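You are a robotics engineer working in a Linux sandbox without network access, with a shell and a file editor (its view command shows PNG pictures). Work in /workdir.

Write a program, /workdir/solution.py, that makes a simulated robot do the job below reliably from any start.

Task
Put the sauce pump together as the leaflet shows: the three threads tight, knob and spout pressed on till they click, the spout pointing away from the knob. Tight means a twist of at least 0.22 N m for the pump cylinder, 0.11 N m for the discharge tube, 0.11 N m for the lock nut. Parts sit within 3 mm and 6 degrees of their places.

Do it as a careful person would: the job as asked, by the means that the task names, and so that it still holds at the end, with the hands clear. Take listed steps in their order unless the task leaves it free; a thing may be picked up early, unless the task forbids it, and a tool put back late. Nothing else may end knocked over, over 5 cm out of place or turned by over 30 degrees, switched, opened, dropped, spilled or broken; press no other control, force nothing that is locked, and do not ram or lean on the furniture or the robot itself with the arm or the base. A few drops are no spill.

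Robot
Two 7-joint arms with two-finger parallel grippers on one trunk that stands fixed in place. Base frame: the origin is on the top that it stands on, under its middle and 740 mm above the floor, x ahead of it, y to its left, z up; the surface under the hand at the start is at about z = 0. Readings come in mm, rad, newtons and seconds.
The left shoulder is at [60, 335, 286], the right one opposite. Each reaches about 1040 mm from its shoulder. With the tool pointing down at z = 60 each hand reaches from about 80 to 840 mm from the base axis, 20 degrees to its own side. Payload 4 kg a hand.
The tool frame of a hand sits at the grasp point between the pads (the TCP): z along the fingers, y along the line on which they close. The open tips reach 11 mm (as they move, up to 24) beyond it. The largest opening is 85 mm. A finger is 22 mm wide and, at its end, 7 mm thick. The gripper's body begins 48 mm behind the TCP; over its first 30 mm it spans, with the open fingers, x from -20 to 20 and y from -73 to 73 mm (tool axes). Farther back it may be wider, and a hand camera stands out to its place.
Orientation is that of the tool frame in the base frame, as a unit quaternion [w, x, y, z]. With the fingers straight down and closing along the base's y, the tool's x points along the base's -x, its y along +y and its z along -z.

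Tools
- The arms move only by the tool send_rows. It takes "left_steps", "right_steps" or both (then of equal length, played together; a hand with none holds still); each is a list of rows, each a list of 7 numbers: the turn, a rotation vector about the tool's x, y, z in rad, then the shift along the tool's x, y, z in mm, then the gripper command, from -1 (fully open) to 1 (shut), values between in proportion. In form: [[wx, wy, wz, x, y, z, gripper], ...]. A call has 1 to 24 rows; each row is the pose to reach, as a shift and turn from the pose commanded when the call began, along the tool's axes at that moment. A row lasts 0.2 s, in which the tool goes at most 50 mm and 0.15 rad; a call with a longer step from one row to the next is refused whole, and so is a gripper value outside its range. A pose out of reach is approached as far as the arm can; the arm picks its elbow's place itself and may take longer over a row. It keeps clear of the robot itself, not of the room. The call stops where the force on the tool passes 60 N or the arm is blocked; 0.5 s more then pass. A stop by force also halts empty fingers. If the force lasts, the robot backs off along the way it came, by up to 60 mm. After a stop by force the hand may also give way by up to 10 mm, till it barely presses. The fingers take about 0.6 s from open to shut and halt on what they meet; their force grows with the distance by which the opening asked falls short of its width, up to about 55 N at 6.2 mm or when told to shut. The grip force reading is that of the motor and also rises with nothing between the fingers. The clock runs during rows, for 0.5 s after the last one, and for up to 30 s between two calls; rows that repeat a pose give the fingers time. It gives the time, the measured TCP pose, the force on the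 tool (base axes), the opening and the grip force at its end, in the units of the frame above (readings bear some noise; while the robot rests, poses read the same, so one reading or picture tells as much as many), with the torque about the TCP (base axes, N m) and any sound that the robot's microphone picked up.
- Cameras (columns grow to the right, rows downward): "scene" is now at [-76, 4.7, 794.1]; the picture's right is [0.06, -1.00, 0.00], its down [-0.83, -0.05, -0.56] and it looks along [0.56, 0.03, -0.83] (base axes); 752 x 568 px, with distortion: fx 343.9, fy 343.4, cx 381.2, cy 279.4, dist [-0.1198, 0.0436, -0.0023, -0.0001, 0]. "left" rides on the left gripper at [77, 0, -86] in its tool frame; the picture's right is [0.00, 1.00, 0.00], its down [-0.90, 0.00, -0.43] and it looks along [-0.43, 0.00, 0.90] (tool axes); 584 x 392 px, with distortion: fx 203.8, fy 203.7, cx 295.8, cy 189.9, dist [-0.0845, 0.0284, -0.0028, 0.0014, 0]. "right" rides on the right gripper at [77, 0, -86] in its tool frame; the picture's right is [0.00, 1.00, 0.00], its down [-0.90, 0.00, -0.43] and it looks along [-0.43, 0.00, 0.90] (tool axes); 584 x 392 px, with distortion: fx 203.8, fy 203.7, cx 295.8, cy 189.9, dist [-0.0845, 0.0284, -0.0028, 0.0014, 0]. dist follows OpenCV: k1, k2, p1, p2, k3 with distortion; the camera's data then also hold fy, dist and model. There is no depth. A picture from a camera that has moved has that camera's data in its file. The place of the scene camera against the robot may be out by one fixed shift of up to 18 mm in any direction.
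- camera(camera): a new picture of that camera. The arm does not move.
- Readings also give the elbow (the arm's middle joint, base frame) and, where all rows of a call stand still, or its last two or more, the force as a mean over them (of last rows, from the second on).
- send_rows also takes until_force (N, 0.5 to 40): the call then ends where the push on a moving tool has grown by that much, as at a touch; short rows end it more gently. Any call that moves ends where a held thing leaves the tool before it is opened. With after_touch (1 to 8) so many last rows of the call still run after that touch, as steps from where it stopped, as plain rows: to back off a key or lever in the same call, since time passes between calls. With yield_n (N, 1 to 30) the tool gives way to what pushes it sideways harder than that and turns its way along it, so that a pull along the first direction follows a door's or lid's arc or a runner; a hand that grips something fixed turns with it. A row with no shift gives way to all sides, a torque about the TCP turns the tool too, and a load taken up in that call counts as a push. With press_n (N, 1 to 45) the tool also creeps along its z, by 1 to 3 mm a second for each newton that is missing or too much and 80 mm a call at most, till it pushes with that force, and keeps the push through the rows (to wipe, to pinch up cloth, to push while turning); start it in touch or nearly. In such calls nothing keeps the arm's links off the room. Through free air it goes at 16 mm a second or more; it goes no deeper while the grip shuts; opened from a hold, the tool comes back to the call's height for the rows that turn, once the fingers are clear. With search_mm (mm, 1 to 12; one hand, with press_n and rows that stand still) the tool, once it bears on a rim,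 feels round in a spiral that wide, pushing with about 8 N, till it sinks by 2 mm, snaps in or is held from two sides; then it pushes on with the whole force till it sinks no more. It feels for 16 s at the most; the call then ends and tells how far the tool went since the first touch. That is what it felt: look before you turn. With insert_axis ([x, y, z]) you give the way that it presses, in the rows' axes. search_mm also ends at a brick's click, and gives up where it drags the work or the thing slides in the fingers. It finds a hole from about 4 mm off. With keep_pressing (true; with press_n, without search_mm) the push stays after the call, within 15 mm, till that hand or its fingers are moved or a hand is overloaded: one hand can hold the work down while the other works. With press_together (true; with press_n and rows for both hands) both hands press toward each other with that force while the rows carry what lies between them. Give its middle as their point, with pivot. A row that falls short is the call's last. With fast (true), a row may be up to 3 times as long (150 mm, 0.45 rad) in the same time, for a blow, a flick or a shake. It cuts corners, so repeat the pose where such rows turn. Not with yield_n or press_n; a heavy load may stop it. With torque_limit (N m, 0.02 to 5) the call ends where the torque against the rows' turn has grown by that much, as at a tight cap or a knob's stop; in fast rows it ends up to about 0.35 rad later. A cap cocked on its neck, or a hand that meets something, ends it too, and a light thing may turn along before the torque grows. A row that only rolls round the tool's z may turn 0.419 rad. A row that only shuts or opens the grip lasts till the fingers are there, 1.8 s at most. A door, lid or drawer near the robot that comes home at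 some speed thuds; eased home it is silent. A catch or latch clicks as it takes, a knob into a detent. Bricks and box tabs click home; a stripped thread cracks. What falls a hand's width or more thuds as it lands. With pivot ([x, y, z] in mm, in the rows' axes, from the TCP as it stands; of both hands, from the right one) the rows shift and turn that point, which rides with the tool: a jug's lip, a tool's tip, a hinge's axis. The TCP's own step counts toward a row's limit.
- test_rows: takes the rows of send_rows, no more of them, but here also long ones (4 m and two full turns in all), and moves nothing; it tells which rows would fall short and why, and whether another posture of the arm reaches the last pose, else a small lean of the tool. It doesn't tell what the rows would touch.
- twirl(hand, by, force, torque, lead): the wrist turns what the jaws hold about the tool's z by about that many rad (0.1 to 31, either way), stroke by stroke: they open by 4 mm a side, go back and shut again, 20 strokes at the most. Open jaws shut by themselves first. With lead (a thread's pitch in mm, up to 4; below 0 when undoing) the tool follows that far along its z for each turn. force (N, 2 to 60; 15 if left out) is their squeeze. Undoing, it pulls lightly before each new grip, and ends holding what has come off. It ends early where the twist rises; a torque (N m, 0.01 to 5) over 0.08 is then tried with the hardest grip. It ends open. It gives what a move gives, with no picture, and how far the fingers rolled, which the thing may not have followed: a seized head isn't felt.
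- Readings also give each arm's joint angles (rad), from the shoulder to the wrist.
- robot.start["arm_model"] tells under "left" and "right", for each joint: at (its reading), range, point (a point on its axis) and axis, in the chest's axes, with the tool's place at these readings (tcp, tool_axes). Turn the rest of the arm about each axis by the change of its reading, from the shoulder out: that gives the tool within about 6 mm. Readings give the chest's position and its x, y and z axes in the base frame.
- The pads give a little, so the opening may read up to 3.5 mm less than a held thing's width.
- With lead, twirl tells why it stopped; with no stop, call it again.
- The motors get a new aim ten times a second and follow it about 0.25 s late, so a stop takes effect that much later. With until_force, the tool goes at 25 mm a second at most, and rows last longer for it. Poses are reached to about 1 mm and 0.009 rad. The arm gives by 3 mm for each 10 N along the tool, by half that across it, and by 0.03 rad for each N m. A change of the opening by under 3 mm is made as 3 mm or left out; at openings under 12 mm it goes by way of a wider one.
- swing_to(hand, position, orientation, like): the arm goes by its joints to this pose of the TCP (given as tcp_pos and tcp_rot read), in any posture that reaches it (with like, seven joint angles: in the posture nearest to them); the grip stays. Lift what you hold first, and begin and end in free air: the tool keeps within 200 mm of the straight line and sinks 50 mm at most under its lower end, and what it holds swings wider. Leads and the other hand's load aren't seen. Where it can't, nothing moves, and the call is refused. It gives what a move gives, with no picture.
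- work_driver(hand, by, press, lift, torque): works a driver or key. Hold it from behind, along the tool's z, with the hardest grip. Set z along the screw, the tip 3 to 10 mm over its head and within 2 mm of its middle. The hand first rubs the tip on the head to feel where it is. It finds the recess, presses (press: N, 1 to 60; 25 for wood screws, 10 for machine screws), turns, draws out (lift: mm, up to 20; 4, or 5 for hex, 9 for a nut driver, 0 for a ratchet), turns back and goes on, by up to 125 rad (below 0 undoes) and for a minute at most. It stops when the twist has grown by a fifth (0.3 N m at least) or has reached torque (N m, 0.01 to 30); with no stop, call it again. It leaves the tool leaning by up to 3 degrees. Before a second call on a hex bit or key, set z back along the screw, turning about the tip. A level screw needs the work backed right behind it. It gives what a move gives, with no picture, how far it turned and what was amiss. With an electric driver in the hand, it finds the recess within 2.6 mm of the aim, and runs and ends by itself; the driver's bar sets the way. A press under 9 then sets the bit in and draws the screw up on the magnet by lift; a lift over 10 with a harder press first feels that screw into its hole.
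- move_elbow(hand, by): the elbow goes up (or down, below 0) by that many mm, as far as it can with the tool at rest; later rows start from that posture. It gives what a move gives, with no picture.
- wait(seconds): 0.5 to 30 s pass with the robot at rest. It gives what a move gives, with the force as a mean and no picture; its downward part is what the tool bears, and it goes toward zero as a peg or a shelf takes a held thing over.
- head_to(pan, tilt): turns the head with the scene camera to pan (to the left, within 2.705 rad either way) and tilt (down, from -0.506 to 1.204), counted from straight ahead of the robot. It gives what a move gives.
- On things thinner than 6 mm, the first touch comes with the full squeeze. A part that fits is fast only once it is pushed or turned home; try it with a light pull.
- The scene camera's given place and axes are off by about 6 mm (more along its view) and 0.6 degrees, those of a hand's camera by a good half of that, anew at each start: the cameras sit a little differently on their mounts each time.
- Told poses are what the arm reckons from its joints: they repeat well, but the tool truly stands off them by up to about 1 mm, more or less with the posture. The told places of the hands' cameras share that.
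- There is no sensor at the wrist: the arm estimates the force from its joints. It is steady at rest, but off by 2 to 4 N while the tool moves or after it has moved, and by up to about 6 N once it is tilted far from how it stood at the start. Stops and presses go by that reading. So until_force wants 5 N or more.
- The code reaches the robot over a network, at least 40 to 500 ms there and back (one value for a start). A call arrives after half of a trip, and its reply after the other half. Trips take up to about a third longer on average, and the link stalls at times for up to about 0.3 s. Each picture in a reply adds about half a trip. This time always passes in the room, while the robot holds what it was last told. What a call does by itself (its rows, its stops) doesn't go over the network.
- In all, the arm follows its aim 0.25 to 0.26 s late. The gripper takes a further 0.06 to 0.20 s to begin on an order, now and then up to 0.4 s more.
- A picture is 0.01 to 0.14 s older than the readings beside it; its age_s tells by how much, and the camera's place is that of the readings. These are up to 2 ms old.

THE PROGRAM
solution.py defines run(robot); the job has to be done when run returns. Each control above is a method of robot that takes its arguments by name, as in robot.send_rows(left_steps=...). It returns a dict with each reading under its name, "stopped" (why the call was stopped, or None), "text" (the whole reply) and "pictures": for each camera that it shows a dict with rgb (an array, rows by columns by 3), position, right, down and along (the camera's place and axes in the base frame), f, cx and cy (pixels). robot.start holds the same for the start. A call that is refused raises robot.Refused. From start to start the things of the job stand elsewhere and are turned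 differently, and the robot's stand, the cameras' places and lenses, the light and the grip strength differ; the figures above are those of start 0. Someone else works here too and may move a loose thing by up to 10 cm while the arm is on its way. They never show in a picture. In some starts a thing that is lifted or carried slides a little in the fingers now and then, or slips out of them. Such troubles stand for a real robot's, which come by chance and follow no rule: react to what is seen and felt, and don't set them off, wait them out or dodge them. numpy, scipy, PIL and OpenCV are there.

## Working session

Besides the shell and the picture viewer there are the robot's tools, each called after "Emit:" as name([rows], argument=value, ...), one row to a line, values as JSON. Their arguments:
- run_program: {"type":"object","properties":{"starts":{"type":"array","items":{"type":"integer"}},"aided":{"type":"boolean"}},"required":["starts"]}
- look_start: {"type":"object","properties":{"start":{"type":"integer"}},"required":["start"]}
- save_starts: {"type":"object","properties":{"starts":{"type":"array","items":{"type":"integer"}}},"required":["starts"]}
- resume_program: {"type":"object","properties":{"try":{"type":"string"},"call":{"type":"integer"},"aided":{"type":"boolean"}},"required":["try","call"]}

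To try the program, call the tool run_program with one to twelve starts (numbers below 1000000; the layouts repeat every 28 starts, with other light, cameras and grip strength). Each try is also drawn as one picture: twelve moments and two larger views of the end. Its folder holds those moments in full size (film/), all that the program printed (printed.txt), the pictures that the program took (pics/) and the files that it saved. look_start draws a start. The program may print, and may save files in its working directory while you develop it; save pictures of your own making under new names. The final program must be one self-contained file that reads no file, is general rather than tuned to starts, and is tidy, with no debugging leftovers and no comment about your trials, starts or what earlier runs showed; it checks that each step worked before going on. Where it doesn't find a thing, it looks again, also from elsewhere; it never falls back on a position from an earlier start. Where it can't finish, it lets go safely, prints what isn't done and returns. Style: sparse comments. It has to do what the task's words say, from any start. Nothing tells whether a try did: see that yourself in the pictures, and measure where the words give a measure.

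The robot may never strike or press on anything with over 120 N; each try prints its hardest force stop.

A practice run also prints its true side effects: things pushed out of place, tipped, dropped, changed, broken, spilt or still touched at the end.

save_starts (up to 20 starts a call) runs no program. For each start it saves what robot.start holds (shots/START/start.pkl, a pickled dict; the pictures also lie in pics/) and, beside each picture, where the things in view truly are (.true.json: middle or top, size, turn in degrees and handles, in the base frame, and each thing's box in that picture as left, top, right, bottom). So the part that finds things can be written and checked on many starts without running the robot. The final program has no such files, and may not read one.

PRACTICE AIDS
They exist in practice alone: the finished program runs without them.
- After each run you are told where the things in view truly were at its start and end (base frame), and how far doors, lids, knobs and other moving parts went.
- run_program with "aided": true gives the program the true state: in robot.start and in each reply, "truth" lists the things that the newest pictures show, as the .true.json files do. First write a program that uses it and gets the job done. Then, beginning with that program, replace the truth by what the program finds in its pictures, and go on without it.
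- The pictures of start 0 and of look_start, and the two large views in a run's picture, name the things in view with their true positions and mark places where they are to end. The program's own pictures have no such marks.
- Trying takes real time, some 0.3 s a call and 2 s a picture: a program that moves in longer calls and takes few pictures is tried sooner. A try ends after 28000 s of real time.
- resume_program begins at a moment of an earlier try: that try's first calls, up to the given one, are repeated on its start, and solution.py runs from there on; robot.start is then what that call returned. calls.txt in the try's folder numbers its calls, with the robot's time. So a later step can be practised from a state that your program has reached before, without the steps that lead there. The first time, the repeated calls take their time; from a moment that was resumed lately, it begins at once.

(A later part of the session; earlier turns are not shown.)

```bash
cd /workdir && cat src/k_steps.py
```

```text
TURN = 2 * np.pi
BOSS_TOP, PLATE_TOP, CYLINDER_TOP, TUBE_TOP, ROD_TOP = 38.0, 121.0, 116.0, 161.0, 218.5
NUDGES = 1.1 * np.array([(0, 0, 0), (1, 0, 0), (-1, 0, 0), (0, 1, 0), (0, -1, 0), (2, 0, 0), (-2, 0, 0),
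                         (1, 1, 0), (-1, -1, 0), (1, -1, 0), (-1, 1, 0), (3, 0, 0), (-3, 0, 0)])


def rolls(T, angle, step):
    return [T @ roll(a) for a in np.linspace(0, angle, int(abs(angle) / step) + 2)[1:]]


def rolled(before, after):
    return (rotvec((inverse(before) @ after)[:3, :3])[2] + 0.1) % TURN - 0.1


class Assembler(Handler):
    """Mounts the parts. The pump's frame lies under the body's middle, with x toward the small port."""

    def mounted(self):
        return [part for part in self.parts.values() if part.seat is not None]

    def pump(self):
        return sum((part.shape.moved(part.seat) for part in self.mounted()), Shape())

    def place_pump(self, T):
        for part in self.mounted():
            part.T = T @ part.seat

    def clutter(self):
        return [solid for part in self.loose() if part.T is not None for solid in part.solids()]

    def sight_pump(self, views):
        """Measures where the pump stands. Gives how far that is from where it was thought to be."""
        shape, before, clutter = self.pump(), self.body.T, self.clutter()

        def best(starts):
            T, _ = max((fit(shape, T, views, freedom((4, 4, 0), (0, 0, 0.05)), clutter, tries=200) for T in starts),
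                       key=lambda f: f[1])
            return fit(shape, T, views, freedom((1, 1, 0), (0, 0, 0.01)), clutter)

        def around(T):
            return [T] + [T @ motion(np.r_[0, 0, 0, 0, 0, turn], u * EX) for turn in (-0.1, -0.25, 0.12) for u in (BIG_PORT, SMALL_PORT)]

        T, self.support = best(around(before))
        if self.support < 0.48:
            middle = apply(inverse(self.board), before[:3, 3])[:2]
            finds = Search(views, self.board, self.fixtures + clutter, middle - 130, middle + 130).proposals(self.body, 3)
            far, support = best([T] + [F @ roll(turn) for F in finds for turn in (0, np.pi)])
            far, support = best(around(far))
            if support > max(self.support + 0.08, 0.35):
                T, self.support = far, support
        self.place_pump(T)
        return gap(before, T)[0]

    def hover(self, arm, seat, mouth):
        """Pictures of the held part and the mouth that it is to enter; the last one is taken as the hand will stand."""
        part = arm.part
        aside = -EX * (np.hypot(*part.skin[:, :2].T).max() + 8) if part.round else EY * np.copysign(52, arm.held[1, 0])
        for _ in range(3):
            T = shifted(self.body.T @ seat, UP * (mouth - seat[2, 3]))
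            tool = self.tool_for(arm, T)
            views = self.study(arm, shifted(tool, 18 * UP), T[:3, 3], [tool], aside)
            if not views:
                raise Trouble(f"the {arm.name} hand can't get at the pump")
            self.check_grip(arm)
            if self.sight_pump(views) < 8:
                return views
        raise Trouble("the pump's place is uncertain")

    def sight_mouth(self, view, u, mouth):
        """How far the mouth seems off its place in this view. The held part is seen with the same errors."""
        near = self.pump().around(np.array([u, 0, mouth]), 30.0)
        T, support = fit(near, self.body.T, [view], freedom((1.2, 1.2, 0)), self.clutter())
        off = (T[:3, 3] - self.body.T[:3, 3]) * (support > 0.3)
        sight = unit((apply(T, (u, 0, 0)) - view.eye) * (1, 1, 0))
        return off - (1 - DEPTH_TRUST) * (off @ sight) * sight

    def probe(self, arm, entry, depth):
        """Lowers the held part gently from just over the entry pose. Gives how far it got below that."""
        stopped = arm.move(arm.aimed_at(shifted(entry, 2.0 * UP)), shift=2.5, until_force=7.0)
        if not stopped:
            arm.settle(shifted(entry, 2.0 * UP), 0.25, 4)
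            stopped = arm.move(shifted(arm.aim, -UP * (min(depth, 4.0) + 3.5)), shift=1.2, until_force=5.5)
        if not stopped and depth > 4:
            arm.move(shifted(arm.aim, -UP * (depth - 4)), shift=3.0, until_force=7.0)
        return entry[2, 3] - arm.T[2, 3]

    def feel_in(self, arm, entry, depth, nudges, confirm=None):
        """Tries the entry pose and spots round it till the held part goes in. Else it ends over the entry."""
        level = axes_from(UP, np.cross(entry[:3, 1], UP))
        for nudge in nudges:
            sunk = self.probe(arm, shifted(entry, level @ nudge), depth)
            if sunk > min(depth - 5.5 if confirm else 0.6 * depth, 3.5) and (done := confirm(arm) if confirm else True):
                return done
            if not arm.touched and sunk < 1.0 and depth > 3:
                arm.held, entry, arm.touched = shifted(arm.held, arm.T[2, :3] * sunk), shifted(entry, -sunk * UP), True
            arm.move(shifted(arm.T, UP * max(entry[2, 3] + 3 - arm.T[2, 3], 3.0)), shift=8.0)
            self.check_grip(arm)
        return False

    def insert(self, arm, seat, mouth, depth, confirm=None):
        """Lowers the held part till its end is `depth` past the mouth, or till it stops well inside."""
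        for nudges in (NUDGES[:5], NUDGES, 1.6 * NUDGES):
            views = self.hover(arm, seat, mouth)
            self.measure_held(arm, views)
            off = self.sight_mouth(views[-1], seat[0, 3], mouth)
            entry = shifted(self.tool_for(arm, self.body.T @ seat), UP * (mouth - seat[2, 3]) + off)
            arm.move(shifted(entry, 14 * UP), shift=15.0)
            if done := self.feel_in(arm, entry, depth, nudges, confirm):
                return done
            arm.move(shifted(arm.aim, 17 * UP), shift=8.0)
        raise Trouble(f"the {arm.part.name} would not go into its place")

    def turning_room(self, arm, solids):
        """How far the open hand can roll back and forth."""
        angles = np.arange(0, 6.5, 0.1)
        spheres, room = hand_spheres(min(FULLY_OPEN, arm.gripped + 9)), []
        for sign in (-1, 1):
            path = np.array([arm.T @ roll(sign * a) for a in angles])
            q, reached = arm.track(path)
            blocked = ~reached
            for space, least in ((clearance(carried(spheres, path), solids), 4.0), (clearance(arm.links(q), solids), 25.0),
                                 (100 * arm.kin.margin(q), 25.0)):
                blocked |= space < min(least, space[0] - 0.5)
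            room.append(angles[max(np.argmax(np.r_[blocked, True]) - 1, 0)])
        return room

    def holds_fast(self, arm):
        """Tries the held part with a light pull."""
        arm.move(shifted(arm.T, UP))
        rest, height, force = arm.aim, arm.T[2, 3], arm.force[2]
        arm.move(shifted(rest, 4 * UP), shift=1.5)
        pull = (force - arm.force[2] + 2.5 * (height + 4 - arm.T[2, 3])) / 2
        arm.move(shifted(rest, -UP), shift=1.5)
        return pull > 3.0

    def stroke(self, arm, angle):
        """Turns the held part while pressing the pump onto the board. Tells whether the twist stopped it."""
        return arm.send(rolls(arm.aim, angle, 0.25), torque_limit=0.35, press_n=14.0, keep_pressing=True)

    def ease_off(self, arm):
        arm.move(shifted(arm.aim, UP * max(0.0, arm.force[2]) / 2.8), shift=4.0)

    def start_thread(self, arm):
        """Gives the part a first turn. Tells by how much, if the thread has taken it."""
        angle = float(np.clip(self.turning_room(arm, self.solids())[1] - 0.1, 0.3, 2.0))
        self.stroke(arm, angle)
        self.ease_off(arm)
        return angle * self.holds_fast(arm)

    def grip_anew(self, arm, place, solids):
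        """Opens, rolls back and grips again. Gives the angle that the hand can turn from there."""
        arm.grip(arm.gripped + 9)
        arm.aim = arm.T
        upright = pose(place, axes_from(-UP, arm.T[:3, 0]))
        arm.move(shifted(upright, 3 * UP))
        arm.lift_elbow(40.0)
        back, forth = self.turning_room(arm, solids)
        back = min(back, max(0.0, 5.9 - forth), 3.2)
        arm.send(rolls(arm.aim, -back, 0.4))
        arm.move(arm.aimed_at(upright @ roll(-back)))
        arm.settle(upright @ roll(-back), 0.6, 2)
        arm.grip(0.0)
        if abs(arm.width - arm.gripped) > 3:
            raise Trouble(f"the fingers have lost the {arm.part.name}")
        return back + forth

    def tighten(self, arm, steps, enough):
        """Turns on by small steps. Tells whether the twist, which reads noisily, has surely become enough."""
        twists = []
        for _ in range(steps):
            arm.send(rolls(arm.aim, 0.045, 0.1), press_n=15.0, keep_pressing=True)
            twists.append(arm.reading("torque")[2])
            if any(np.mean(twists[-n:]) > enough + 0.04 + 0.22 / np.sqrt(n) for n in range(2, len(twists) + 1)):
                return True
        return False

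    def screw(self, arm, pitch, turns, needed, turned):
        """Turns the held part down its thread, stroke by stroke, till it is tight."""
        others, idle, stiff = self.solids(), [0.08], False
        top = np.r_[(arm.T @ arm.held)[:2, 3], arm.T[2, 3] + 1]
        room = self.turning_room(arm, others)[1]
        for _ in range(45):
            start, left, tight = arm.T, (turns - turned) * TURN, False
            if left > 0.5 and room > 0.3 and not stiff:
                stiff = self.stroke(arm, min(room - 0.1, left - 0.3, 5.9)) or arm.reading("torque")[2] > 0.33
                idle += [] if stiff else [arm.reading("torque")[2]]
                room, left = room - rolled(start, arm.T), left - rolled(start, arm.T)
            if (stiff or left <= 0.5) and room > 0.8:
                tight = self.tighten(arm, min(int(room / 0.045) - 2, 14 if left > 0.5 else 30), needed + np.median(idle))
                stiff = False
            turned += rolled(start, arm.T) / TURN
            self.ease_off(arm)
            if tight:
                return
            if turned > turns + 1.5:
                break
            room = self.grip_anew(arm, top - UP * pitch * min(turned, turns), others)
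        raise Trouble(f"the {arm.part.name} did not come tight")

    def clicked(self):
        return any(re.search("click|snap", sound) for sound in self.heard)

    def push(self, arm, lowest, limit):
        """Pushes straight down by small steps till something clicks, or to the height or the force given."""
        start = arm.T[:2, 3]
        while arm.T[2, 3] > lowest and arm.force[2] < limit and not self.clicked():
            if arm.move(shifted(arm.aim, np.r_[0.7 * (start - arm.T[:2, 3]), -2.0]), shift=1.0):
                break
        self.ease_off(arm)

    def press_home(self, part):
        """Presses a part down with the finger tips: on the knob's top, or on the shoulder of the spout's socket."""
        opening, height = (0.0, part.height) if part.round else (12.5, 24.0)
        tools = np.array([pose(apply(part.T, UP * (height + finger_reach(opening))), self.body.T[:3, :3] @ rot(UP * turn) @ TOOL_DOWN)
                          for turn in (SPINS if part.round else (0, np.pi))])
        tools = tools[clearance(carried(hand_spheres(30.0), tools), self.things(part)) > 3]
        costs = np.array([arm.effort(tools, self.solids()) for arm in self.arms.values()])
        if not np.isfinite(costs).any():
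            raise Trouble(f"no hand can press the {part.name}")
        hand, k = np.unravel_index(costs.argmin(), costs.shape)
        arm, tool = self.arms[HANDS[hand]], tools[k]
        self.make_way(arm)
        arm.grip(30.0)
        arm.travel(shifted(tool, 50 * UP), self.solids(), [tool])
        arm.move(arm.aimed_at(shifted(tool, 20 * UP)))
        arm.settle(shifted(tool, 20 * UP))
        arm.grip(opening)
        arm.move(shifted(arm.aim, -22 * UP), shift=2.0, until_force=7.0)
        self.push(arm, tool[2, 3] - 4, 53.0)
        arm.move(shifted(arm.T, 4 * UP))
        arm.grip(30.0)
        arm.move(shifted(arm.aim, 45 * UP))
        self.last = arm

    def pick(self, part, u, z):
        """Fetches the part. Gives the arm and the seat on the pump, spun to suit that hand."""
        arm, seat = self.fetch(part, self.body.T @ pose((u, 0, z)))
        return arm, pose((u, 0, z), self.body.T[:3, :3].T @ seat[:3, :3])

    def take_hold(self, part):
        """Grips a part that is on the pump."""
        T = self.inspect(part)[1]
        part.T = shifted(part.T, UP * max(0.0, T[2, 3] - part.T[2, 3] - 1))
        plan = self.plan(part, part.grasps(True), [(part.T, 0.0)])[1]
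        if not plan:
            raise Trouble(f"no hand can take the {part.name}")
        arm, way, part.T, _ = plan
        self.make_way(arm)
        self.close_on(arm, part, way)
        part.seat = None
        return arm

    def release(self, arm, u, z):
        part, self.last = arm.part, arm
        self.let_go(arm)
        part.seat = pose((u, 0, z))
        self.place_pump(self.body.T)

    def inspect(self, part):
        """Looks at a part on the pump. Gives its likeness and its pose."""
        top, arm = apply(part.T, UP * part.height), self.last
        self.make_way(arm)
        views = self.study(arm, pose(top + 45 * UP, axes_from(-UP, arm.T[:3, 0])), top, aside=-25 * EX)
        seat, part.seat, part.T = part.seat, None, None
        self.sight_pump(views)
        others, found = self.things(part), []
        for rise in (0.0, 4.0, 9.0):
            T, support = fit(part.shape, shifted(self.body.T @ seat, rise * UP), views,
                             freedom((0.6, 0.6, 1.5), (0.02, 0.02, 0.02 if part.round else 0.06)), others, layer=part.layer, tries=150)
            likeness = support / part.usual - 0.01 * rise
            found.append(((likeness + tint(part, T, views, others)) / 2 if isinstance(part, Ball) else likeness, T))
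        part.seat = seat
        self.place_pump(self.body.T)
        return max(found, key=lambda f: f[0])

    def drop_in(self, part, u, z, mouth, low=None):
        """Lowers a part to its seat, or to `low` where the fingers can go no deeper."""
        if part.seat is None:
            arm, seat = self.pick(part, u, low or z)
            self.insert(arm, seat, mouth, mouth - seat[2, 3] - 1.5 * bool(low))
            self.release(arm, u, z)

    def steer_down(self, part, u, z, mouth, low):
        """Takes a part down the rod, then steers it over the tube (the plate) or into the plate's hole (the bush)."""
        if part.seat is None:
            arm, seat = self.pick(part, u, low)
            self.insert(arm, seat, ROD_TOP, ROD_TOP - mouth - 9)
        else:
            arm = self.take_hold(part)
            arm.move(shifted(arm.T, UP * max(4.0, self.body.T[2, 3] + mouth + 4 - (arm.T @ arm.held)[2, 3])), shift=4.0)
        T = arm.T @ arm.held
        place = np.r_[T[:2, 3], self.body.T[2, 3] + mouth]
        if part.round:
            plate = self.parts["bridge plate"]
            seen, _ = fit(plate.shape, plate.T, [arm.picture()], freedom((1, 1, 0), (0, 0, 0.015)), self.things(plate))
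            place = apply(seen, (u, 0, plate.height))
        entered = self.feel_in(arm, self.tool_for(arm, pose(place, T[:3, :3])), mouth - low, NUDGES)
        self.release(arm, u, z)
        if not entered:
            raise Trouble(f"the {part.name} would not go down to its seat")

    def screw_on(self, part, u, z, mouth, pitch, turns, needed):
        if part.seat is None:
            arm, seat = self.pick(part, u, z + pitch * turns)
            turned = self.insert(arm, seat, mouth, mouth - seat[2, 3] + 1, self.start_thread) / TURN
        else:
            arm, turned = self.take_hold(part), 0.0
        try:
            self.screw(arm, pitch, turns, needed, turned)
        finally:
            self.release(arm, u, z)

    def press_on(self, part, u, z, mouth):
        if part.seat is None:
            arm, seat = self.pick(part, u, z)
            self.heard.clear()
            self.insert(arm, seat, mouth, 6.0)
            self.push(arm, self.tool_for(arm, self.body.T @ seat)[2, 3] - 3, 26.0)
            self.release(arm, u, z)
        if not self.clicked():
            self.check(part)
            self.press_home(part)
        if not self.clicked():
            print(f"no click was heard from the {part.name}, though it was pressed as hard as it may be")

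    def steps(self):
        """The leaflet's steps: part, means, place along the pump, height of the seat, and what the means needs."""
        return [("white ball", self.drop_in, BIG_PORT, 26.0, BOSS_TOP, 35.5),
                ("blue ball", self.drop_in, SMALL_PORT, 26.0, BOSS_TOP, 35.5),
                ("seal", self.drop_in, BIG_PORT, 26.0, BOSS_TOP, 31.5),
                ("cylinder", self.screw_on, BIG_PORT, 31.0, BOSS_TOP, 2.0, 3, 0.22),
                ("discharge tube", self.screw_on, SMALL_PORT, 26.0, BOSS_TOP, 2.0, 3, 0.11),
                ("plunger", self.drop_in, BIG_PORT, 50.0, CYLINDER_TOP),
                ("bridge plate", self.steer_down, 0.0, 116.0, TUBE_TOP, 116.0),
                ("lock nut", self.screw_on, SMALL_PORT, 121.0, TUBE_TOP, 1.5, 6, 0.11),
                ("guide bush", self.steer_down, BIG_PORT, 116.0, PLATE_TOP, 118.5),
                ("first collar", self.drop_in, BIG_PORT, 131.0, ROD_TOP, 153.0),
                ("second collar", self.drop_in, BIG_PORT, 141.0, ROD_TOP, 153.0),
                ("spring", self.drop_in, BIG_PORT, 151.0, ROD_TOP, 153.0),
                ("washer", self.drop_in, BIG_PORT, 201.0, ROD_TOP, 204.0),
                ("knob", self.press_on, BIG_PORT, 208.5, ROD_TOP),
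                ("spout", self.press_on, SMALL_PORT, 143.0, TUBE_TOP)]

    def check(self, part):
        """Makes sure that a part let go on the pump is there, and has not fallen somewhere else."""
        if self.inspect(part)[0] > ALIKE:
            return
        seat, near, part.seat, part.T = part.seat, part.centre * (1, 1, 0), None, None
        try:
            self.locate(part, near)
        except Trouble:
            print(f"the {part.name} is hard to see on the pump, but lies nowhere else")
            part.seat = seat
            return self.place_pump(self.body.T)
        raise Trouble(f"the {part.name} is not on the pump")

    def look_for_dropped(self, arm, u, z):
        part = arm.part
        near = apply(arm.T @ arm.held, part.middle) * (1, 1, 0)
        if norm(near[:2] - apply(self.body.T, (u, 0, 0))[:2]) < 30:
            self.release(arm, u, z)
            self.heard.clear()
            if self.inspect(part)[0] > ALIKE + 0.15:
                return
        else:
            self.let_go(arm)
        part.seat = part.T = None
        self.locate(part, near)

    def carry_out(self, name, step, u, z, *how):
        part, trouble = self.parts[name], None
        for _ in range(6):
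            try:
                for arm in self.arms.values():
                    if arm.part and isinstance(trouble, Dropped):
                        self.look_for_dropped(arm, u, z)
                    elif arm.part:
                        self.set_aside(arm)
                if trouble and not isinstance(trouble, Dropped) and part.seat is None and part.T is not None:
                    self.look_again(part)
                step(part, u, z, *how)
                return self.check(part)
            except (Trouble, Dropped, self.robot.Refused) as raised:
                trouble = raised
                print(f"{name}: {trouble}")
        raise Trouble(f"the {name} could not be mounted")

    def stand_clear(self):
        for arm in self.arms.values():
            try:
                if arm.part:
                    self.set_aside(arm)
            except (Trouble, Dropped, self.robot.Refused):
                self.let_go(arm)
            try:
                arm.travel(PARKING[arm.name], self.solids())
            except (Trouble, self.robot.Refused) as trouble:
                print(trouble)


def run(robot):
    bench = Assembler(robot)
    steps = bench.steps()
    try:
        bench.get_bearings()
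        while steps:
            bench.carry_out(*steps[0])
            steps.pop(0)
        print("The pump is put together.")
    except (Trouble, robot.Refused, ValueError, IndexError) as trouble:
        print(f"Stopped: {trouble}. Not done: {', '.join(step[0] for step in steps)}.")
    if bench.fixtures:
        bench.stand_clear()
```

```bash
cd /workdir && cat src/a_base.py src/d_arm.py src/j_handling.py
```

```text
"""Assembles the sauce pump in the order of its leaflet. Units: mm, rad, N."""
import copy
import re
from functools import cached_property

import cv2
import numpy as np
from scipy.spatial.transform import Rotation

HANDS = ("left", "right")
UP = np.array([0.0, 0.0, 1.0])
EX = np.array([1.0, 0.0, 0.0])
EY = np.array([0.0, 1.0, 0.0])


def unit(v):
    v = np.asarray(v, float)
    return v / np.maximum(np.linalg.norm(v, axis=-1, keepdims=True), 1e-12)


def norm(v):
    return float(np.linalg.norm(v))


def rot(vector):
    return Rotation.from_rotvec(vector).as_matrix()


def rotvec(matrix):
    return Rotation.from_matrix(matrix).as_rotvec()


def heading(angle):
    return np.array([np.cos(angle), np.sin(angle), 0.0])


def angle_between(a, b):
    return float(np.arccos(np.clip(unit(a) @ unit(b), -1, 1)))


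def pose(position=(0, 0, 0), axes=None):
    T = np.eye(4)
    T[:3, 3] = position
    if axes is not None:
        T[:3, :3] = axes
    return T


def roll(angle):
    return pose(axes=rot(UP * angle))


def inverse(T):
    return pose(-T[:3, :3].T @ T[:3, 3], T[:3, :3].T)


def apply(T, points):
    return np.asarray(points, float) @ T[:3, :3].T + T[:3, 3]


def shifted(T, by):
    return pose(T[:3, 3] + by, T[:3, :3])


def axes_from(z, x=EX):
    """Right-handed axes with the given z, and x as near the given one as can be."""
    z = unit(z)
    if abs(z @ unit(x)) > 0.999:
        x = np.roll(x, 1)
    y = unit(np.cross(z, x))
    return np.column_stack([np.cross(y, z), y, z])


def blend(A, B, share):
    turn = rotvec(A[:3, :3].T @ B[:3, :3])
    return pose(A[:3, 3] + share * (B[:3, 3] - A[:3, 3]), A[:3, :3] @ rot(share * turn))


def gap(A, B):
    return norm(A[:3, 3] - B[:3, 3]), norm(rotvec(A[:3, :3].T @ B[:3, :3]))
FULLY_OPEN = 85.0


class Trouble(Exception):
    """A step did not go as planned."""


class Dropped(Exception):
    """The held part left the fingers."""


def steps_along(path, shift=45.0, turn=0.14):
    """Poses along a path, as few as the limits of a row allow."""
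    cost = [0.0]
    for a, b in zip(path, path[1:]):
        far, turned = gap(a, b)
        cost.append(cost[-1] + max(far / shift, turned / turn, 1e-6))
    marks = np.linspace(0, cost[-1], int(np.ceil(cost[-1])) + 1)[1:]
    at = np.interp(marks, cost, np.arange(len(path)))
    index = np.minimum(at.astype(int), len(path) - 2)
    return [blend(path[i], path[i + 1], a - i) for i, a in zip(index, at)]


class Arm:
    def __init__(self, rig, name):
        start = rig.robot.start
        self.rig, self.robot, self.name = rig, rig.robot, name
        self.kin = Kinematics(start["arm_model"][name], pose(start["chest position"], np.array(start["chest axes"]).T))
        self.aim = self.T
        self.opening = FULLY_OPEN
        self.part, self.held, self.gripped, self.touched, self.trail = None, None, FULLY_OPEN, False, []
        self.mount = inverse(self.T) @ told_place(start["pictures"][name])
        self.correction = np.eye(4)

    def reading(self, key):
        return np.array(self.rig.state[f"{self.name}_{key}"], float)

    @property
    def T(self):
        return pose(self.reading("tcp_pos"), Rotation.from_quat(np.roll(self.reading("tcp_rot"), -1)).as_matrix())

    @property
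    def q(self):
        return self.reading("joint angles")

    @property
    def width(self):
        return float(self.reading("grip_width"))

    @property
    def force(self):
        return self.reading("wrist_force")

    def command(self, tool, **arguments):
        reply = self.rig.state = getattr(self.robot, tool)(**arguments)
        self.rig.heard += sounds(reply)
        return reply

    def send(self, goals, **options):
        """Plays the goals as rows; tells why it stopped, if it did."""
        grip = float(np.clip(1 - self.opening / 42.6, -1, 1))
        for first in range(0, len(goals), 24):
            steps = inverse(self.aim) @ np.array(goals[first:first + 24])
            rows = [[*map(float, rotvec(s[:3, :3])), *map(float, s[:3, 3]), grip] for s in steps]
            stopped = self.command("send_rows", **{f"{self.name}_steps": rows}, **options)["stopped"]
            last = self.aim @ steps[-1]
            self.aim = self.T if stopped or "press_n" in options else pose(last[:3, 3], axes_from(last[:3, 2], last[:3, 0]))
            if stopped and self.part and "left the tool" in stopped:
                raise Dropped(f"the {self.part.name} slipped from the fingers")
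            if stopped:
                return stopped
        return None

    def move(self, *goals, shift=45.0, turn=0.14, **options):
        return self.send(steps_along([self.aim, *goals], shift, turn), **options)

    def grip(self, opening, rows=1):
        self.opening = opening
        return self.send([self.aim] * rows)

    def aimed_at(self, goal):
        """The pose to command so that the tool, lagging as it does now, comes to the goal."""
        return goal @ inverse(self.T) @ self.aim

    def settle(self, goal, within=0.35, tries=3):
        for _ in range(tries):
            far, turned = gap(self.T, goal)
            if far < within and turned < 0.006:
                break
            self.move(self.aimed_at(blend(self.T, goal, 0.85)))

    def links(self, q):
        _, points, _ = self.kin.forward(q)
        shares = np.linspace(0, 1, 6)[:, None]
        centres = np.concatenate([points[:, None, a] + shares * (points[:, None, b] - points[:, None, a])
                                  for a, b in ((2, 3), (3, 5))], 1)
        return np.concatenate([centres, np.full(centres.shape[:2] + (1,), 60.0)], 2)

    def body(self):
        """The hand and what it holds, as spheres."""
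        load = apply(self.held, self.part.skin) if self.part else np.zeros((0, 3))
        return np.vstack([hand_spheres(max(self.opening, self.width)), np.pad(load, ((0, 0), (0, 1)), constant_values=2.0)])

    def effort(self, goals, solids):
        """How awkward each goal is for the arm; infinite where it is out of reach."""
        costs = np.full(len(goals), np.inf)
        for flipped, (q, reached) in enumerate(self.kin.postures(goals) if len(goals) else ()):
            margin = np.maximum(self.kin.margin(q), 0.01)
            bend = np.abs(q[:, 5]) + 1e-3
            fine = reached & (margin > 0.12) & (bend > 0.3) & (clearance(self.links(q), solids) > 15)
            cost = 2.0 * flipped + 0.12 * np.abs(q - self.q).max(axis=1) + 0.25 / margin + 0.25 / bend**2
            costs = np.minimum(costs, np.where(fine, cost, np.inf))
        return costs

    def track(self, path, q=None):
        """The joint angles that the controller will take along the path, and whether each pose is within reach."""
        q, taken = self.q if q is None else q, []
        for goal in path:
            q, reached = self.kin.solve(goal[None], q, 3)
            taken.append((q[0], reached[0]))
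        return map(np.array, zip(*taken))

    def can_follow(self, path, solids):
        """Whether the arm gets along the path, clear of its joints' ends, of a straight wrist and of the solids."""
        q, reached = self.track(path)
        return (reached.all() and self.kin.margin(q).min() > min(0.08, self.kin.margin(self.q) - 0.01)
                and np.abs(q[:, 5]).min() > min(0.22, abs(self.q[5]) - 0.05)
                and clearance(self.links(q), solids).min() > min(8.0, clearance(self.links(self.q[None]), solids)[0] - 2))

    def raised(self, T, height):
        """The pose lifted to a height, drawn in where the arm would be too short or the wrist too bent."""
        if height <= T[2, 3]:
            return T
        inward = unit((self.kin.points[1] - T[:3, 3]) * (1, 1, 0))
        poses = np.array([shifted(T, UP * (height - T[2, 3]) + back * inward) for back in range(0, 301, 20)])
        q = self.kin.seeds(poses)
        return poses[np.argmax((q[:, 3] > 0.6) & (np.abs(q[:, 5]) < 1.82))]

    def ways_up(self, T, height):
        """Ways from a pose up to a height: straight, or first back along the tool or aside."""
        yield [T, self.raised(T, height)]
        for out in [T @ pose((0, 0, -70))] + [shifted(T, 40 * heading(a) + 10 * UP) for a in np.arange(6) * np.pi / 3]:
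            yield [T, out, self.raised(out, height)]

    def arrivals(self, way):
        """Postures at the way's end from which the arm can go back along it to a good posture at its start."""
        ends = [self.track(steps_along(way, 30.0, 0.12), q[0]) for q, reached in self.kin.postures(way[0][None]) if reached[0]]
        return [q[-1] for q, reached in ends if reached.all()]

    def routes(self, goal, clear):
        yield [self.T, goal]
        floor = min(self.T[2, 3], goal[2, 3])
        for height in [floor + 40] + [h for h in (130, 190, 250, 320, 400) if h > floor + 60]:
            up, down = (next(filter(clear, self.ways_up(T, height)), None) for T in (self.T, goal))
            if up and down:
                yield up + down[::-1]
                here = self.kin.solve(up[-1][None], self.q)[0][0]
                for there in self.arrivals(down):
                    yield [*up, *self.kin.forward(np.linspace(here, there, 14)[1:-1])[0], *down[::-1]]

    def route(self, goal, solids, onward, margin):
        body, ends = self.body(), np.array([self.T, goal])
        room = clearance(carried(body, ends), solids)

        def clear(way):
            path = np.array(steps_along(way, 12.0, 0.07))
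            to_end = np.linalg.norm(path[:, None, :3, 3] - ends[:, :3, 3], axis=2)
            return (clearance(carried(body, path), solids) >= np.minimum(margin, (room - 1.5 + 0.1 * to_end).min(axis=1))).all()

        return next((way for way in self.routes(goal, clear)
                     if clear(way) and self.can_follow(steps_along(way + list(onward), 30.0, 0.12), solids)), None)

    def lift_elbow(self, tolerated):
        best, reached = self.kin.solve(self.T[None], self.q, 40, 0.5)
        rise = self.kin.forward(best)[1][0, 3, 2] - self.reading("elbow")[2]
        if reached[0] and rise > tolerated:
            self.command("move_elbow", hand=self.name, by=float(rise))
            self.aim = self.T

    def swing(self, goal, solids, branch):
        """Changes posture high above the work."""
        for height in (380, 450):
            a, b = self.raised(self.T, height), self.raised(goal, height)
            way, postures = self.route(a, solids, (), 10.0), self.arrivals([goal, b])[branch:]
            if way and postures:
                self.move(*way[1:])
                turn = np.roll(Rotation.from_matrix(b[:3, :3]).as_quat(), 1)
                try:
                    self.command("swing_to", hand=self.name, position=b[:3, 3].tolist(), orientation=turn.tolist(),
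                                 like=postures[0].tolist())
                except self.robot.Refused:
                    continue
                self.aim = self.T
                return

    def back_out(self, solids):
        """Returns to a high pose that the arm has passed before."""
        for T in [T for T in reversed(self.trail) if T[2, 3] > self.T[2, 3] + 30][:6]:
            way = self.route(T, solids, (), 6.0)
            if way:
                self.move(*way[1:])
                return

    def travel(self, goal, solids, onward=(), insist=True):
        """Goes to the goal clear of the solids, in a posture from which the onward poses can be reached too."""
        self.lift_elbow(45.0)
        remedies = [lambda: self.lift_elbow(4.0), lambda: self.swing(goal, solids, 0), lambda: self.back_out(solids),
                    lambda: self.swing(goal, solids, 1)]
        for remedy in remedies * insist + [None]:
            way = self.route(goal, solids, onward, 14.0) or self.route(goal, solids, onward, 3.0)
            if way:
                self.aim, self.trail = self.T, (self.trail + way[:-1])[-30:]
                stopped = self.move(*way[1:])
                far, turned = gap(self.T, goal)
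                if not stopped and far < 6 and turned < 0.05:
                    return
            if remedy:
                remedy()
        raise Trouble(f"the {self.name} arm found no way to {goal[:3, 3].round()}")

    def camera_pose(self, eye, towards, down):
        """The tool pose that puts the camera at `eye`, looking at a point."""
        along = unit(towards - eye)
        return pose(eye, axes_from(along, np.cross(down, along))) @ inverse(self.mount)

    def picture(self):
        return View(self.robot.camera(camera=self.name)["pictures"][self.name], self)


def told_place(picture):
    return pose(picture["position"], axes_from(picture["along"], picture["right"]))


def sounds(reply):
    return [line for line in reply["text"].splitlines() if re.search(r"sound|heard|click|thud|crack", line)]
SLACK = 12.0
DEPTH_TRUST = 0.5  # a single camera tells distance poorly


class Handler(Bench):
    """Picks parts up, turns them the right way up and puts them down."""

    def chances(self, arm, part, T, ways):
        """For the part at T, per way of holding it: the cost and the part's pose, spun about its axis if it is round."""
        top = np.arctan2(T[2, 1], T[2, 0]) if abs(T[2, 2]) < 0.98 else 0.0
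        spins = np.array([T @ roll(top + a) for a in part.spins] if part.round else [T])
        tools = spins[None] @ np.array([way[0] for way in ways])[:, None]
        costs = np.where((tools[..., 2, 2] < 0.03) & (np.abs(tools[..., 2, 1]) < 0.75), 0.0, np.inf)
        costs += 1.5 * np.abs(tools[..., 2, 1]) + 0.8 * (1 + tools[..., 2, 2]) ** 2
        things, own, widths = self.things(part), part.solids(T), np.array([way[1] for way in ways])
        for width in set(widths):
            shut, wide = hand_spheres(width), hand_spheres(min(FULLY_OPEN, width + SLACK))
            for spheres, back, solids, least in ((shut, 0, self.surfaces(), 1.0), (shut, 0, own, -0.6), (shut, 0, things, 1.0),
                                                 (wide, 0, self.surfaces(), 1.0), (wide, 0, things, 1.0),
                                                 (wide, 25, things + own, 2.0), (wide, 50, things + own, 3.0)):
                live = np.isfinite(costs) & (widths == width)[:, None]
                room = clearance(carried(spheres, tools[live] @ pose((0, 0, -back))), solids, 8.0)
                costs[live] += np.where(room < least, np.inf, 0.25 * (8 - room) * (solids is things))
        live = np.isfinite(costs)
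        costs[live] += np.maximum(*(arm.effort(tools[live] @ pose((0, 0, -back)), self.solids(part)) for back in (0, 50)))
        return costs.min(axis=1), spins[costs.argmin(axis=1)]

    def plan(self, part, ways, places):
        """The cheapest arm, way, pose of the part now and pose at one of the (pose, cost) places; None if there is none."""
        best = (np.inf, None)
        for arm, now in [(arm, T) for arm in self.arms.values() for T in part.same_poses(part.T)]:
            first, starts = self.chances(arm, part, now, ways)
            first += [way[2] + 2.0 * self.failures.get((part.name, arm.name, way[0].tobytes()), 0) for way in ways]
            first += 0.5 * (gap(arm.T, PARKING[arm.name])[0] < 30)
            for T, extra in places:
                usable = np.flatnonzero(first + extra < best[0])
                if len(usable):
                    second, ends = self.chances(arm, part, T, [ways[k] for k in usable])
                    total = first[usable] + second + extra
                    k = total.argmin()
                    if total[k] < best[0]:
                        best = (total[k], (arm, ways[usable[k]], starts[usable[k]], ends[k]))
        return best

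    def free_spots(self, part, count=3):
        """Places on the board with the most room round them."""
        grid = np.array([(u, v, BOARD_TOP) for u in range(-240, 241, 12) for v in range(-150, 61, 12)], float)
        points = apply(self.board, grid)
        room = np.full(len(grid), 75.0)
        for solid in self.things(part):
            tall = max(solid.T[2, 3] + solid.half[-1] - 40, 0)
            room = np.minimum(room, solid.distance(points + 3 * UP) - min(0.25 * tall, 30))
        worth, spots = room - 0.04 * np.abs(grid[:, 0] - 40) + 0.05 * grid[:, 1], []
        for _ in range(count):
            k = worth.argmax()
            spots.append((points[k], (75 - room[k]) / 30))
            worth[np.linalg.norm(points - points[k], axis=1) < 70] = -np.inf
        return spots

    def put_down_places(self, part, rests, turns):
        places = [(resting(part, rot(UP * turn) @ rest, spot), cost)
                  for spot, cost in self.free_spots(part) for rest in rests for turn in turns]
        room = clearance(carried(np.pad(part.skin, ((0, 0), (0, 1))), np.array([T for T, _ in places])), self.things(part))
        return [place for place, space in zip(places, room) if space > 6]

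    def next_move(self, part, seat):
        """How to take the part: to its seat if that can be done well, else to a spot where it rests better."""
        direct = self.plan(part, part.grasps(True), [(seat, 0.0)])
        if direct[0] < 7.0:
            return direct[1], True
        ways = part.grasps(False)
        if part.round:
            stages = [(part.rests()[:1], [0.0]), ([r for r in part.rests() if abs(r[2, 2]) < 0.4][:1], SPINS[::2])]
        else:
            stages = [(part.rests()[:2], SPINS[::2])]
        for rests, turns in [stage for stage in stages if stage[0]]:
            places = self.put_down_places(part, rests, turns)
            if not part.round or abs(rests[0][2, 2]) < 0.9:
                places = [(T, cost + self.cost_after(part, T, seat)) for T, cost in places]
            cost, plan = self.plan(part, ways, places)
            if plan and (direct[1] is None or (cost < direct[0] + 4 and not self.moved.get(part.name))):
                return plan, False
        if direct[1] is None:
            raise Trouble(f"no hand can take the {part.name}")
        return direct[1], True

    def cost_after(self, part, T, seat):
        """What the next move would cost with the part put down at T."""
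        before, part.T = part.T, T
        if part.round:
            cost = self.plan(part, part.grasps(False), self.put_down_places(part, part.rests()[:1], [0.0])[:1])[0]
        else:
            cost = self.plan(part, part.grasps(True), [(seat, 0.0)])[0]
        part.T = before
        return cost

    def levelled(self, part):
        """The part's pose, set level on what bears it if it plainly stands there."""
        if part.T[2, 2] < 0.995:
            return part.T
        T = pose(axes=axes_from(UP, part.T[:3, 0]))
        T = shifted(T, part.centre - apply(T, part.middle))
        at_home = part.home is not None and norm(T[:3, 3] - (self.board @ part.home)[:3, 3]) < 4
        space = T[2, 3] - (self.board @ part.home)[2, 3] if at_home else hover(part, T, self.board)
        return shifted(T, -space * UP) if abs(space) < 2.5 else part.T

    def examine(self, part, views):
        """Measures a loose part in close views. Tells whether all is still much as it was thought to be."""
        before, others = part.T, self.things(part)
        found = settle_on(part, before, views, others, 3.0, self.board)
        if part.size < 25 and not isinstance(part, Ball) and part.home is None or found[1] < 0.7:
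            turns = np.arctan2(before[1, 2], before[0, 2]) + SPINS[::4] if part.round else []
            level = apply(before, part.skin)[:, 2].min()
            rivals = [resting(part, rot(UP * turn) @ rest, np.r_[part.centre[:2], level])
                      for rest in part.rests() for turn in (turns if abs(rest[2, 2]) < 0.99 else turns[:1])]
            for T, likeness in (settle_on(part, T, views, others, 3.0, self.board) for T in rivals):
                found = (T, likeness) if likeness > found[1] + 0.06 else found
        if found[1] < 0.8:
            found = polish(part, found, views, others, 12, self.board)
        gone, centre = self.recheck(views, part), part.centre
        part.T = settle_on(part, found[0], views, others, 1.0, self.board)[0] if found[1] > ALIKE - 0.13 else None
        if part.T is None:
            self.mistaken.append((part, centre))
            gone.append(centre)
        for point in gone[-1:]:
            self.search_around(views, point)
        self.locate(part, centre)
        part.T = self.levelled(part)
        if part.round:
            part.T = part.T @ pose(axes=axes_from(UP, part.T[:3, :3].T @ before[:3, 0]))
        far, turned = gap(before @ pose(part.middle), part.T @ pose(part.middle))
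        return not gone and far < 5 and turned < 0.15

    def take(self, arm, part, way):
        """Grips the part and lifts it. Tells whether it did, or found things changed first."""
        grip, width, _ = way
        self.make_way(arm)
        arm.grip(FULLY_OPEN if width > 40 else 70.0)
        tool = part.T @ grip
        views = self.study(arm, tool @ pose((0, 0, -50)), part.centre, [tool, shifted(tool, 30 * UP)])
        if not views:
            raise Trouble(f"the {arm.name} hand can't get at the {part.name}")
        if not self.examine(part, views):
            return False
        self.close_on(arm, part, way)
        arm.move(shifted(arm.aim, 30 * UP), shift=8.0)
        self.check_grip(arm)
        return True

    def close_on(self, arm, part, way):
        grip, width, _ = way
        tool = part.T @ grip
        sunk = 1.2 - clearance(carried(hand_spheres(width), tool[None]), self.surfaces())[0]
        tool = shifted(tool, UP * max(0.0, sunk))
        arm.opening = min(FULLY_OPEN, width + SLACK)
        arm.travel(tool @ pose((0, 0, -45)), self.solids(), [tool, shifted(tool, 30 * UP)])
        if arm.move(tool, shift=8.0, until_force=12.0):
            arm.move(tool @ pose((0, 0, -50)))
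            raise Trouble(f"the fingers met something at the {part.name}")
        arm.settle(tool, 0.6, 2)
        arm.grip(max(0.0, width - part.squeeze))
        held = inverse(arm.T) @ part.T
        held[1, 3] -= apply(held @ grip, UP * (finger_reach(width) - 5))[1]
        arm.part, arm.held, arm.gripped, arm.touched, part.T = part, held, arm.width, False, None
        if not -5.0 < arm.width - width < 2.5 or (width > part.squeeze + 1 and arm.width < width - part.squeeze - 0.5):
            self.let_go(arm)
            raise Trouble(f"the fingers missed the {part.name}")

    def check_grip(self, arm):
        if arm.width < arm.gripped - 1.5:
            raise Dropped(f"the {arm.part.name} slipped from the fingers")

    def let_go(self, arm):
        """Opens the hand and draws it back."""
        part = arm.part
        part.T, arm.part = arm.T @ arm.held, None
        arm.grip(min(FULLY_OPEN, arm.gripped + SLACK + 2))
        arm.aim = arm.T
        arm.move(arm.aim @ pose((0, 0, -50)), shift=15.0)

    def measure_held(self, arm, views):
        """Finds how the part sits between the fingers. It may have slid downward."""
        part, views = arm.part, [view.in_hand() for view in views]
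        pivot = apply(inverse(arm.held), (0, 0, finger_reach(arm.width) - 7))
        down = axes_from(-arm.T[2, :3] * (1, 0, 1))
        turns = np.array([0.01, 0.03, 0.01]) * (not isinstance(part, Ball))
        free = np.hstack([freedom((0.9, 0.9, 0.15), axes=down), freedom(0, turns)])
        T, support = fit(part.shape, arm.held, views, free, pivot=pivot, layer=part.layer)
        deeper = (T[:3, 3] - arm.held[:3, 3]) @ down[:, 0]
        found = (shifted(T, -(1 - DEPTH_TRUST) * deeper * down[:, 0]), support)
        for slid in (3.0, 8.0):
            free = np.hstack([freedom((0.25, 0.8, 3.0), axes=down), freedom(0, turns * (1, 2, 1))])
            T, support = fit(part.shape, shifted(arm.held, slid * down[:, 2]), views, free, pivot=pivot, layer=part.layer)
            if support > found[1] + 0.04 and (apply(T, part.middle) - apply(arm.held, part.middle)) @ down[:, 2] > 1.5:
                found, arm.touched = (T, support), False
        arm.held = found[0]
        return found[1]

    def tool_for(self, arm, T):
        """The tool's pose that brings the held part to T; a round part may be spun about its axis."""
        return T @ inverse(arm.held)

    def put_down(self, arm, T):
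        part, tool = arm.part, self.tool_for(arm, T)
        arm.travel(shifted(tool, 30 * UP), self.solids(), [tool, tool @ pose((0, 0, -50))])
        self.check_grip(arm)
        self.measure_held(arm, [arm.picture()])
        tool = self.tool_for(arm, T)
        arm.move(shifted(tool, 6 * UP), shift=10.0)
        arm.move(arm.aimed_at(shifted(tool, -0.3 * UP)), shift=1.6, until_force=8.0)
        self.let_go(arm)
        part.T = T
        self.moved[part.name] = True

    def fetch(self, part, seat):
        """Gets the part into a hand that can mount it. Gives the arm, and the seat's pose spun to suit that hand."""
        for _ in range(8):
            self.locate(part)
            (arm, way, part.T, end), final = self.next_move(part, seat)
            key = (part.name, arm.name, way[0].tobytes())
            self.failures[key] = self.failures.get(key, 0) + 1
            taken = self.take(arm, part, way)
            self.failures[key] -= 1
            if taken and final:
                return arm, end
            if taken:
                self.put_down(arm, end)
        raise Trouble(f"the {part.name} could not be brought into the hand")

    def set_aside(self, arm):
        """Puts the held part down at a free spot, lying or standing as it is held."""
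        part = arm.part
        now = (arm.T @ arm.held)[:3, :3]
        rests = [axes_from(rest[:, 2], now[:, 0]) if part.round and abs(rest[2, 2]) > 0.99 else rest for rest in part.rests()]
        places = [(T @ roll(spin), cost) for T, cost in self.put_down_places(part, rests, SPINS[::2])
                  for spin in (SPINS[::4] if part.round and abs(T[2, 2]) < 0.99 else (0,))]
        tools = np.array([self.tool_for(arm, T) for T, _ in places])
        costs = arm.effort(tools, self.solids()) + [cost + gap(arm.T, T)[1] for (_, cost), T in zip(places, tools)]
        costs[clearance(carried(hand_spheres(min(FULLY_OPEN, arm.gripped + SLACK + 2)), tools), self.solids()) < 1] = np.inf
        if not np.isfinite(costs.min()):
            raise Trouble(f"there is no room to put the {part.name} down")
        self.put_down(arm, places[costs.argmin()][0])

    def look_again(self, part):
        """Finds a loose part anew, from above."""
        near, part.T = part.centre * (1, 1, 0), None
        self.locate(part, near)
```

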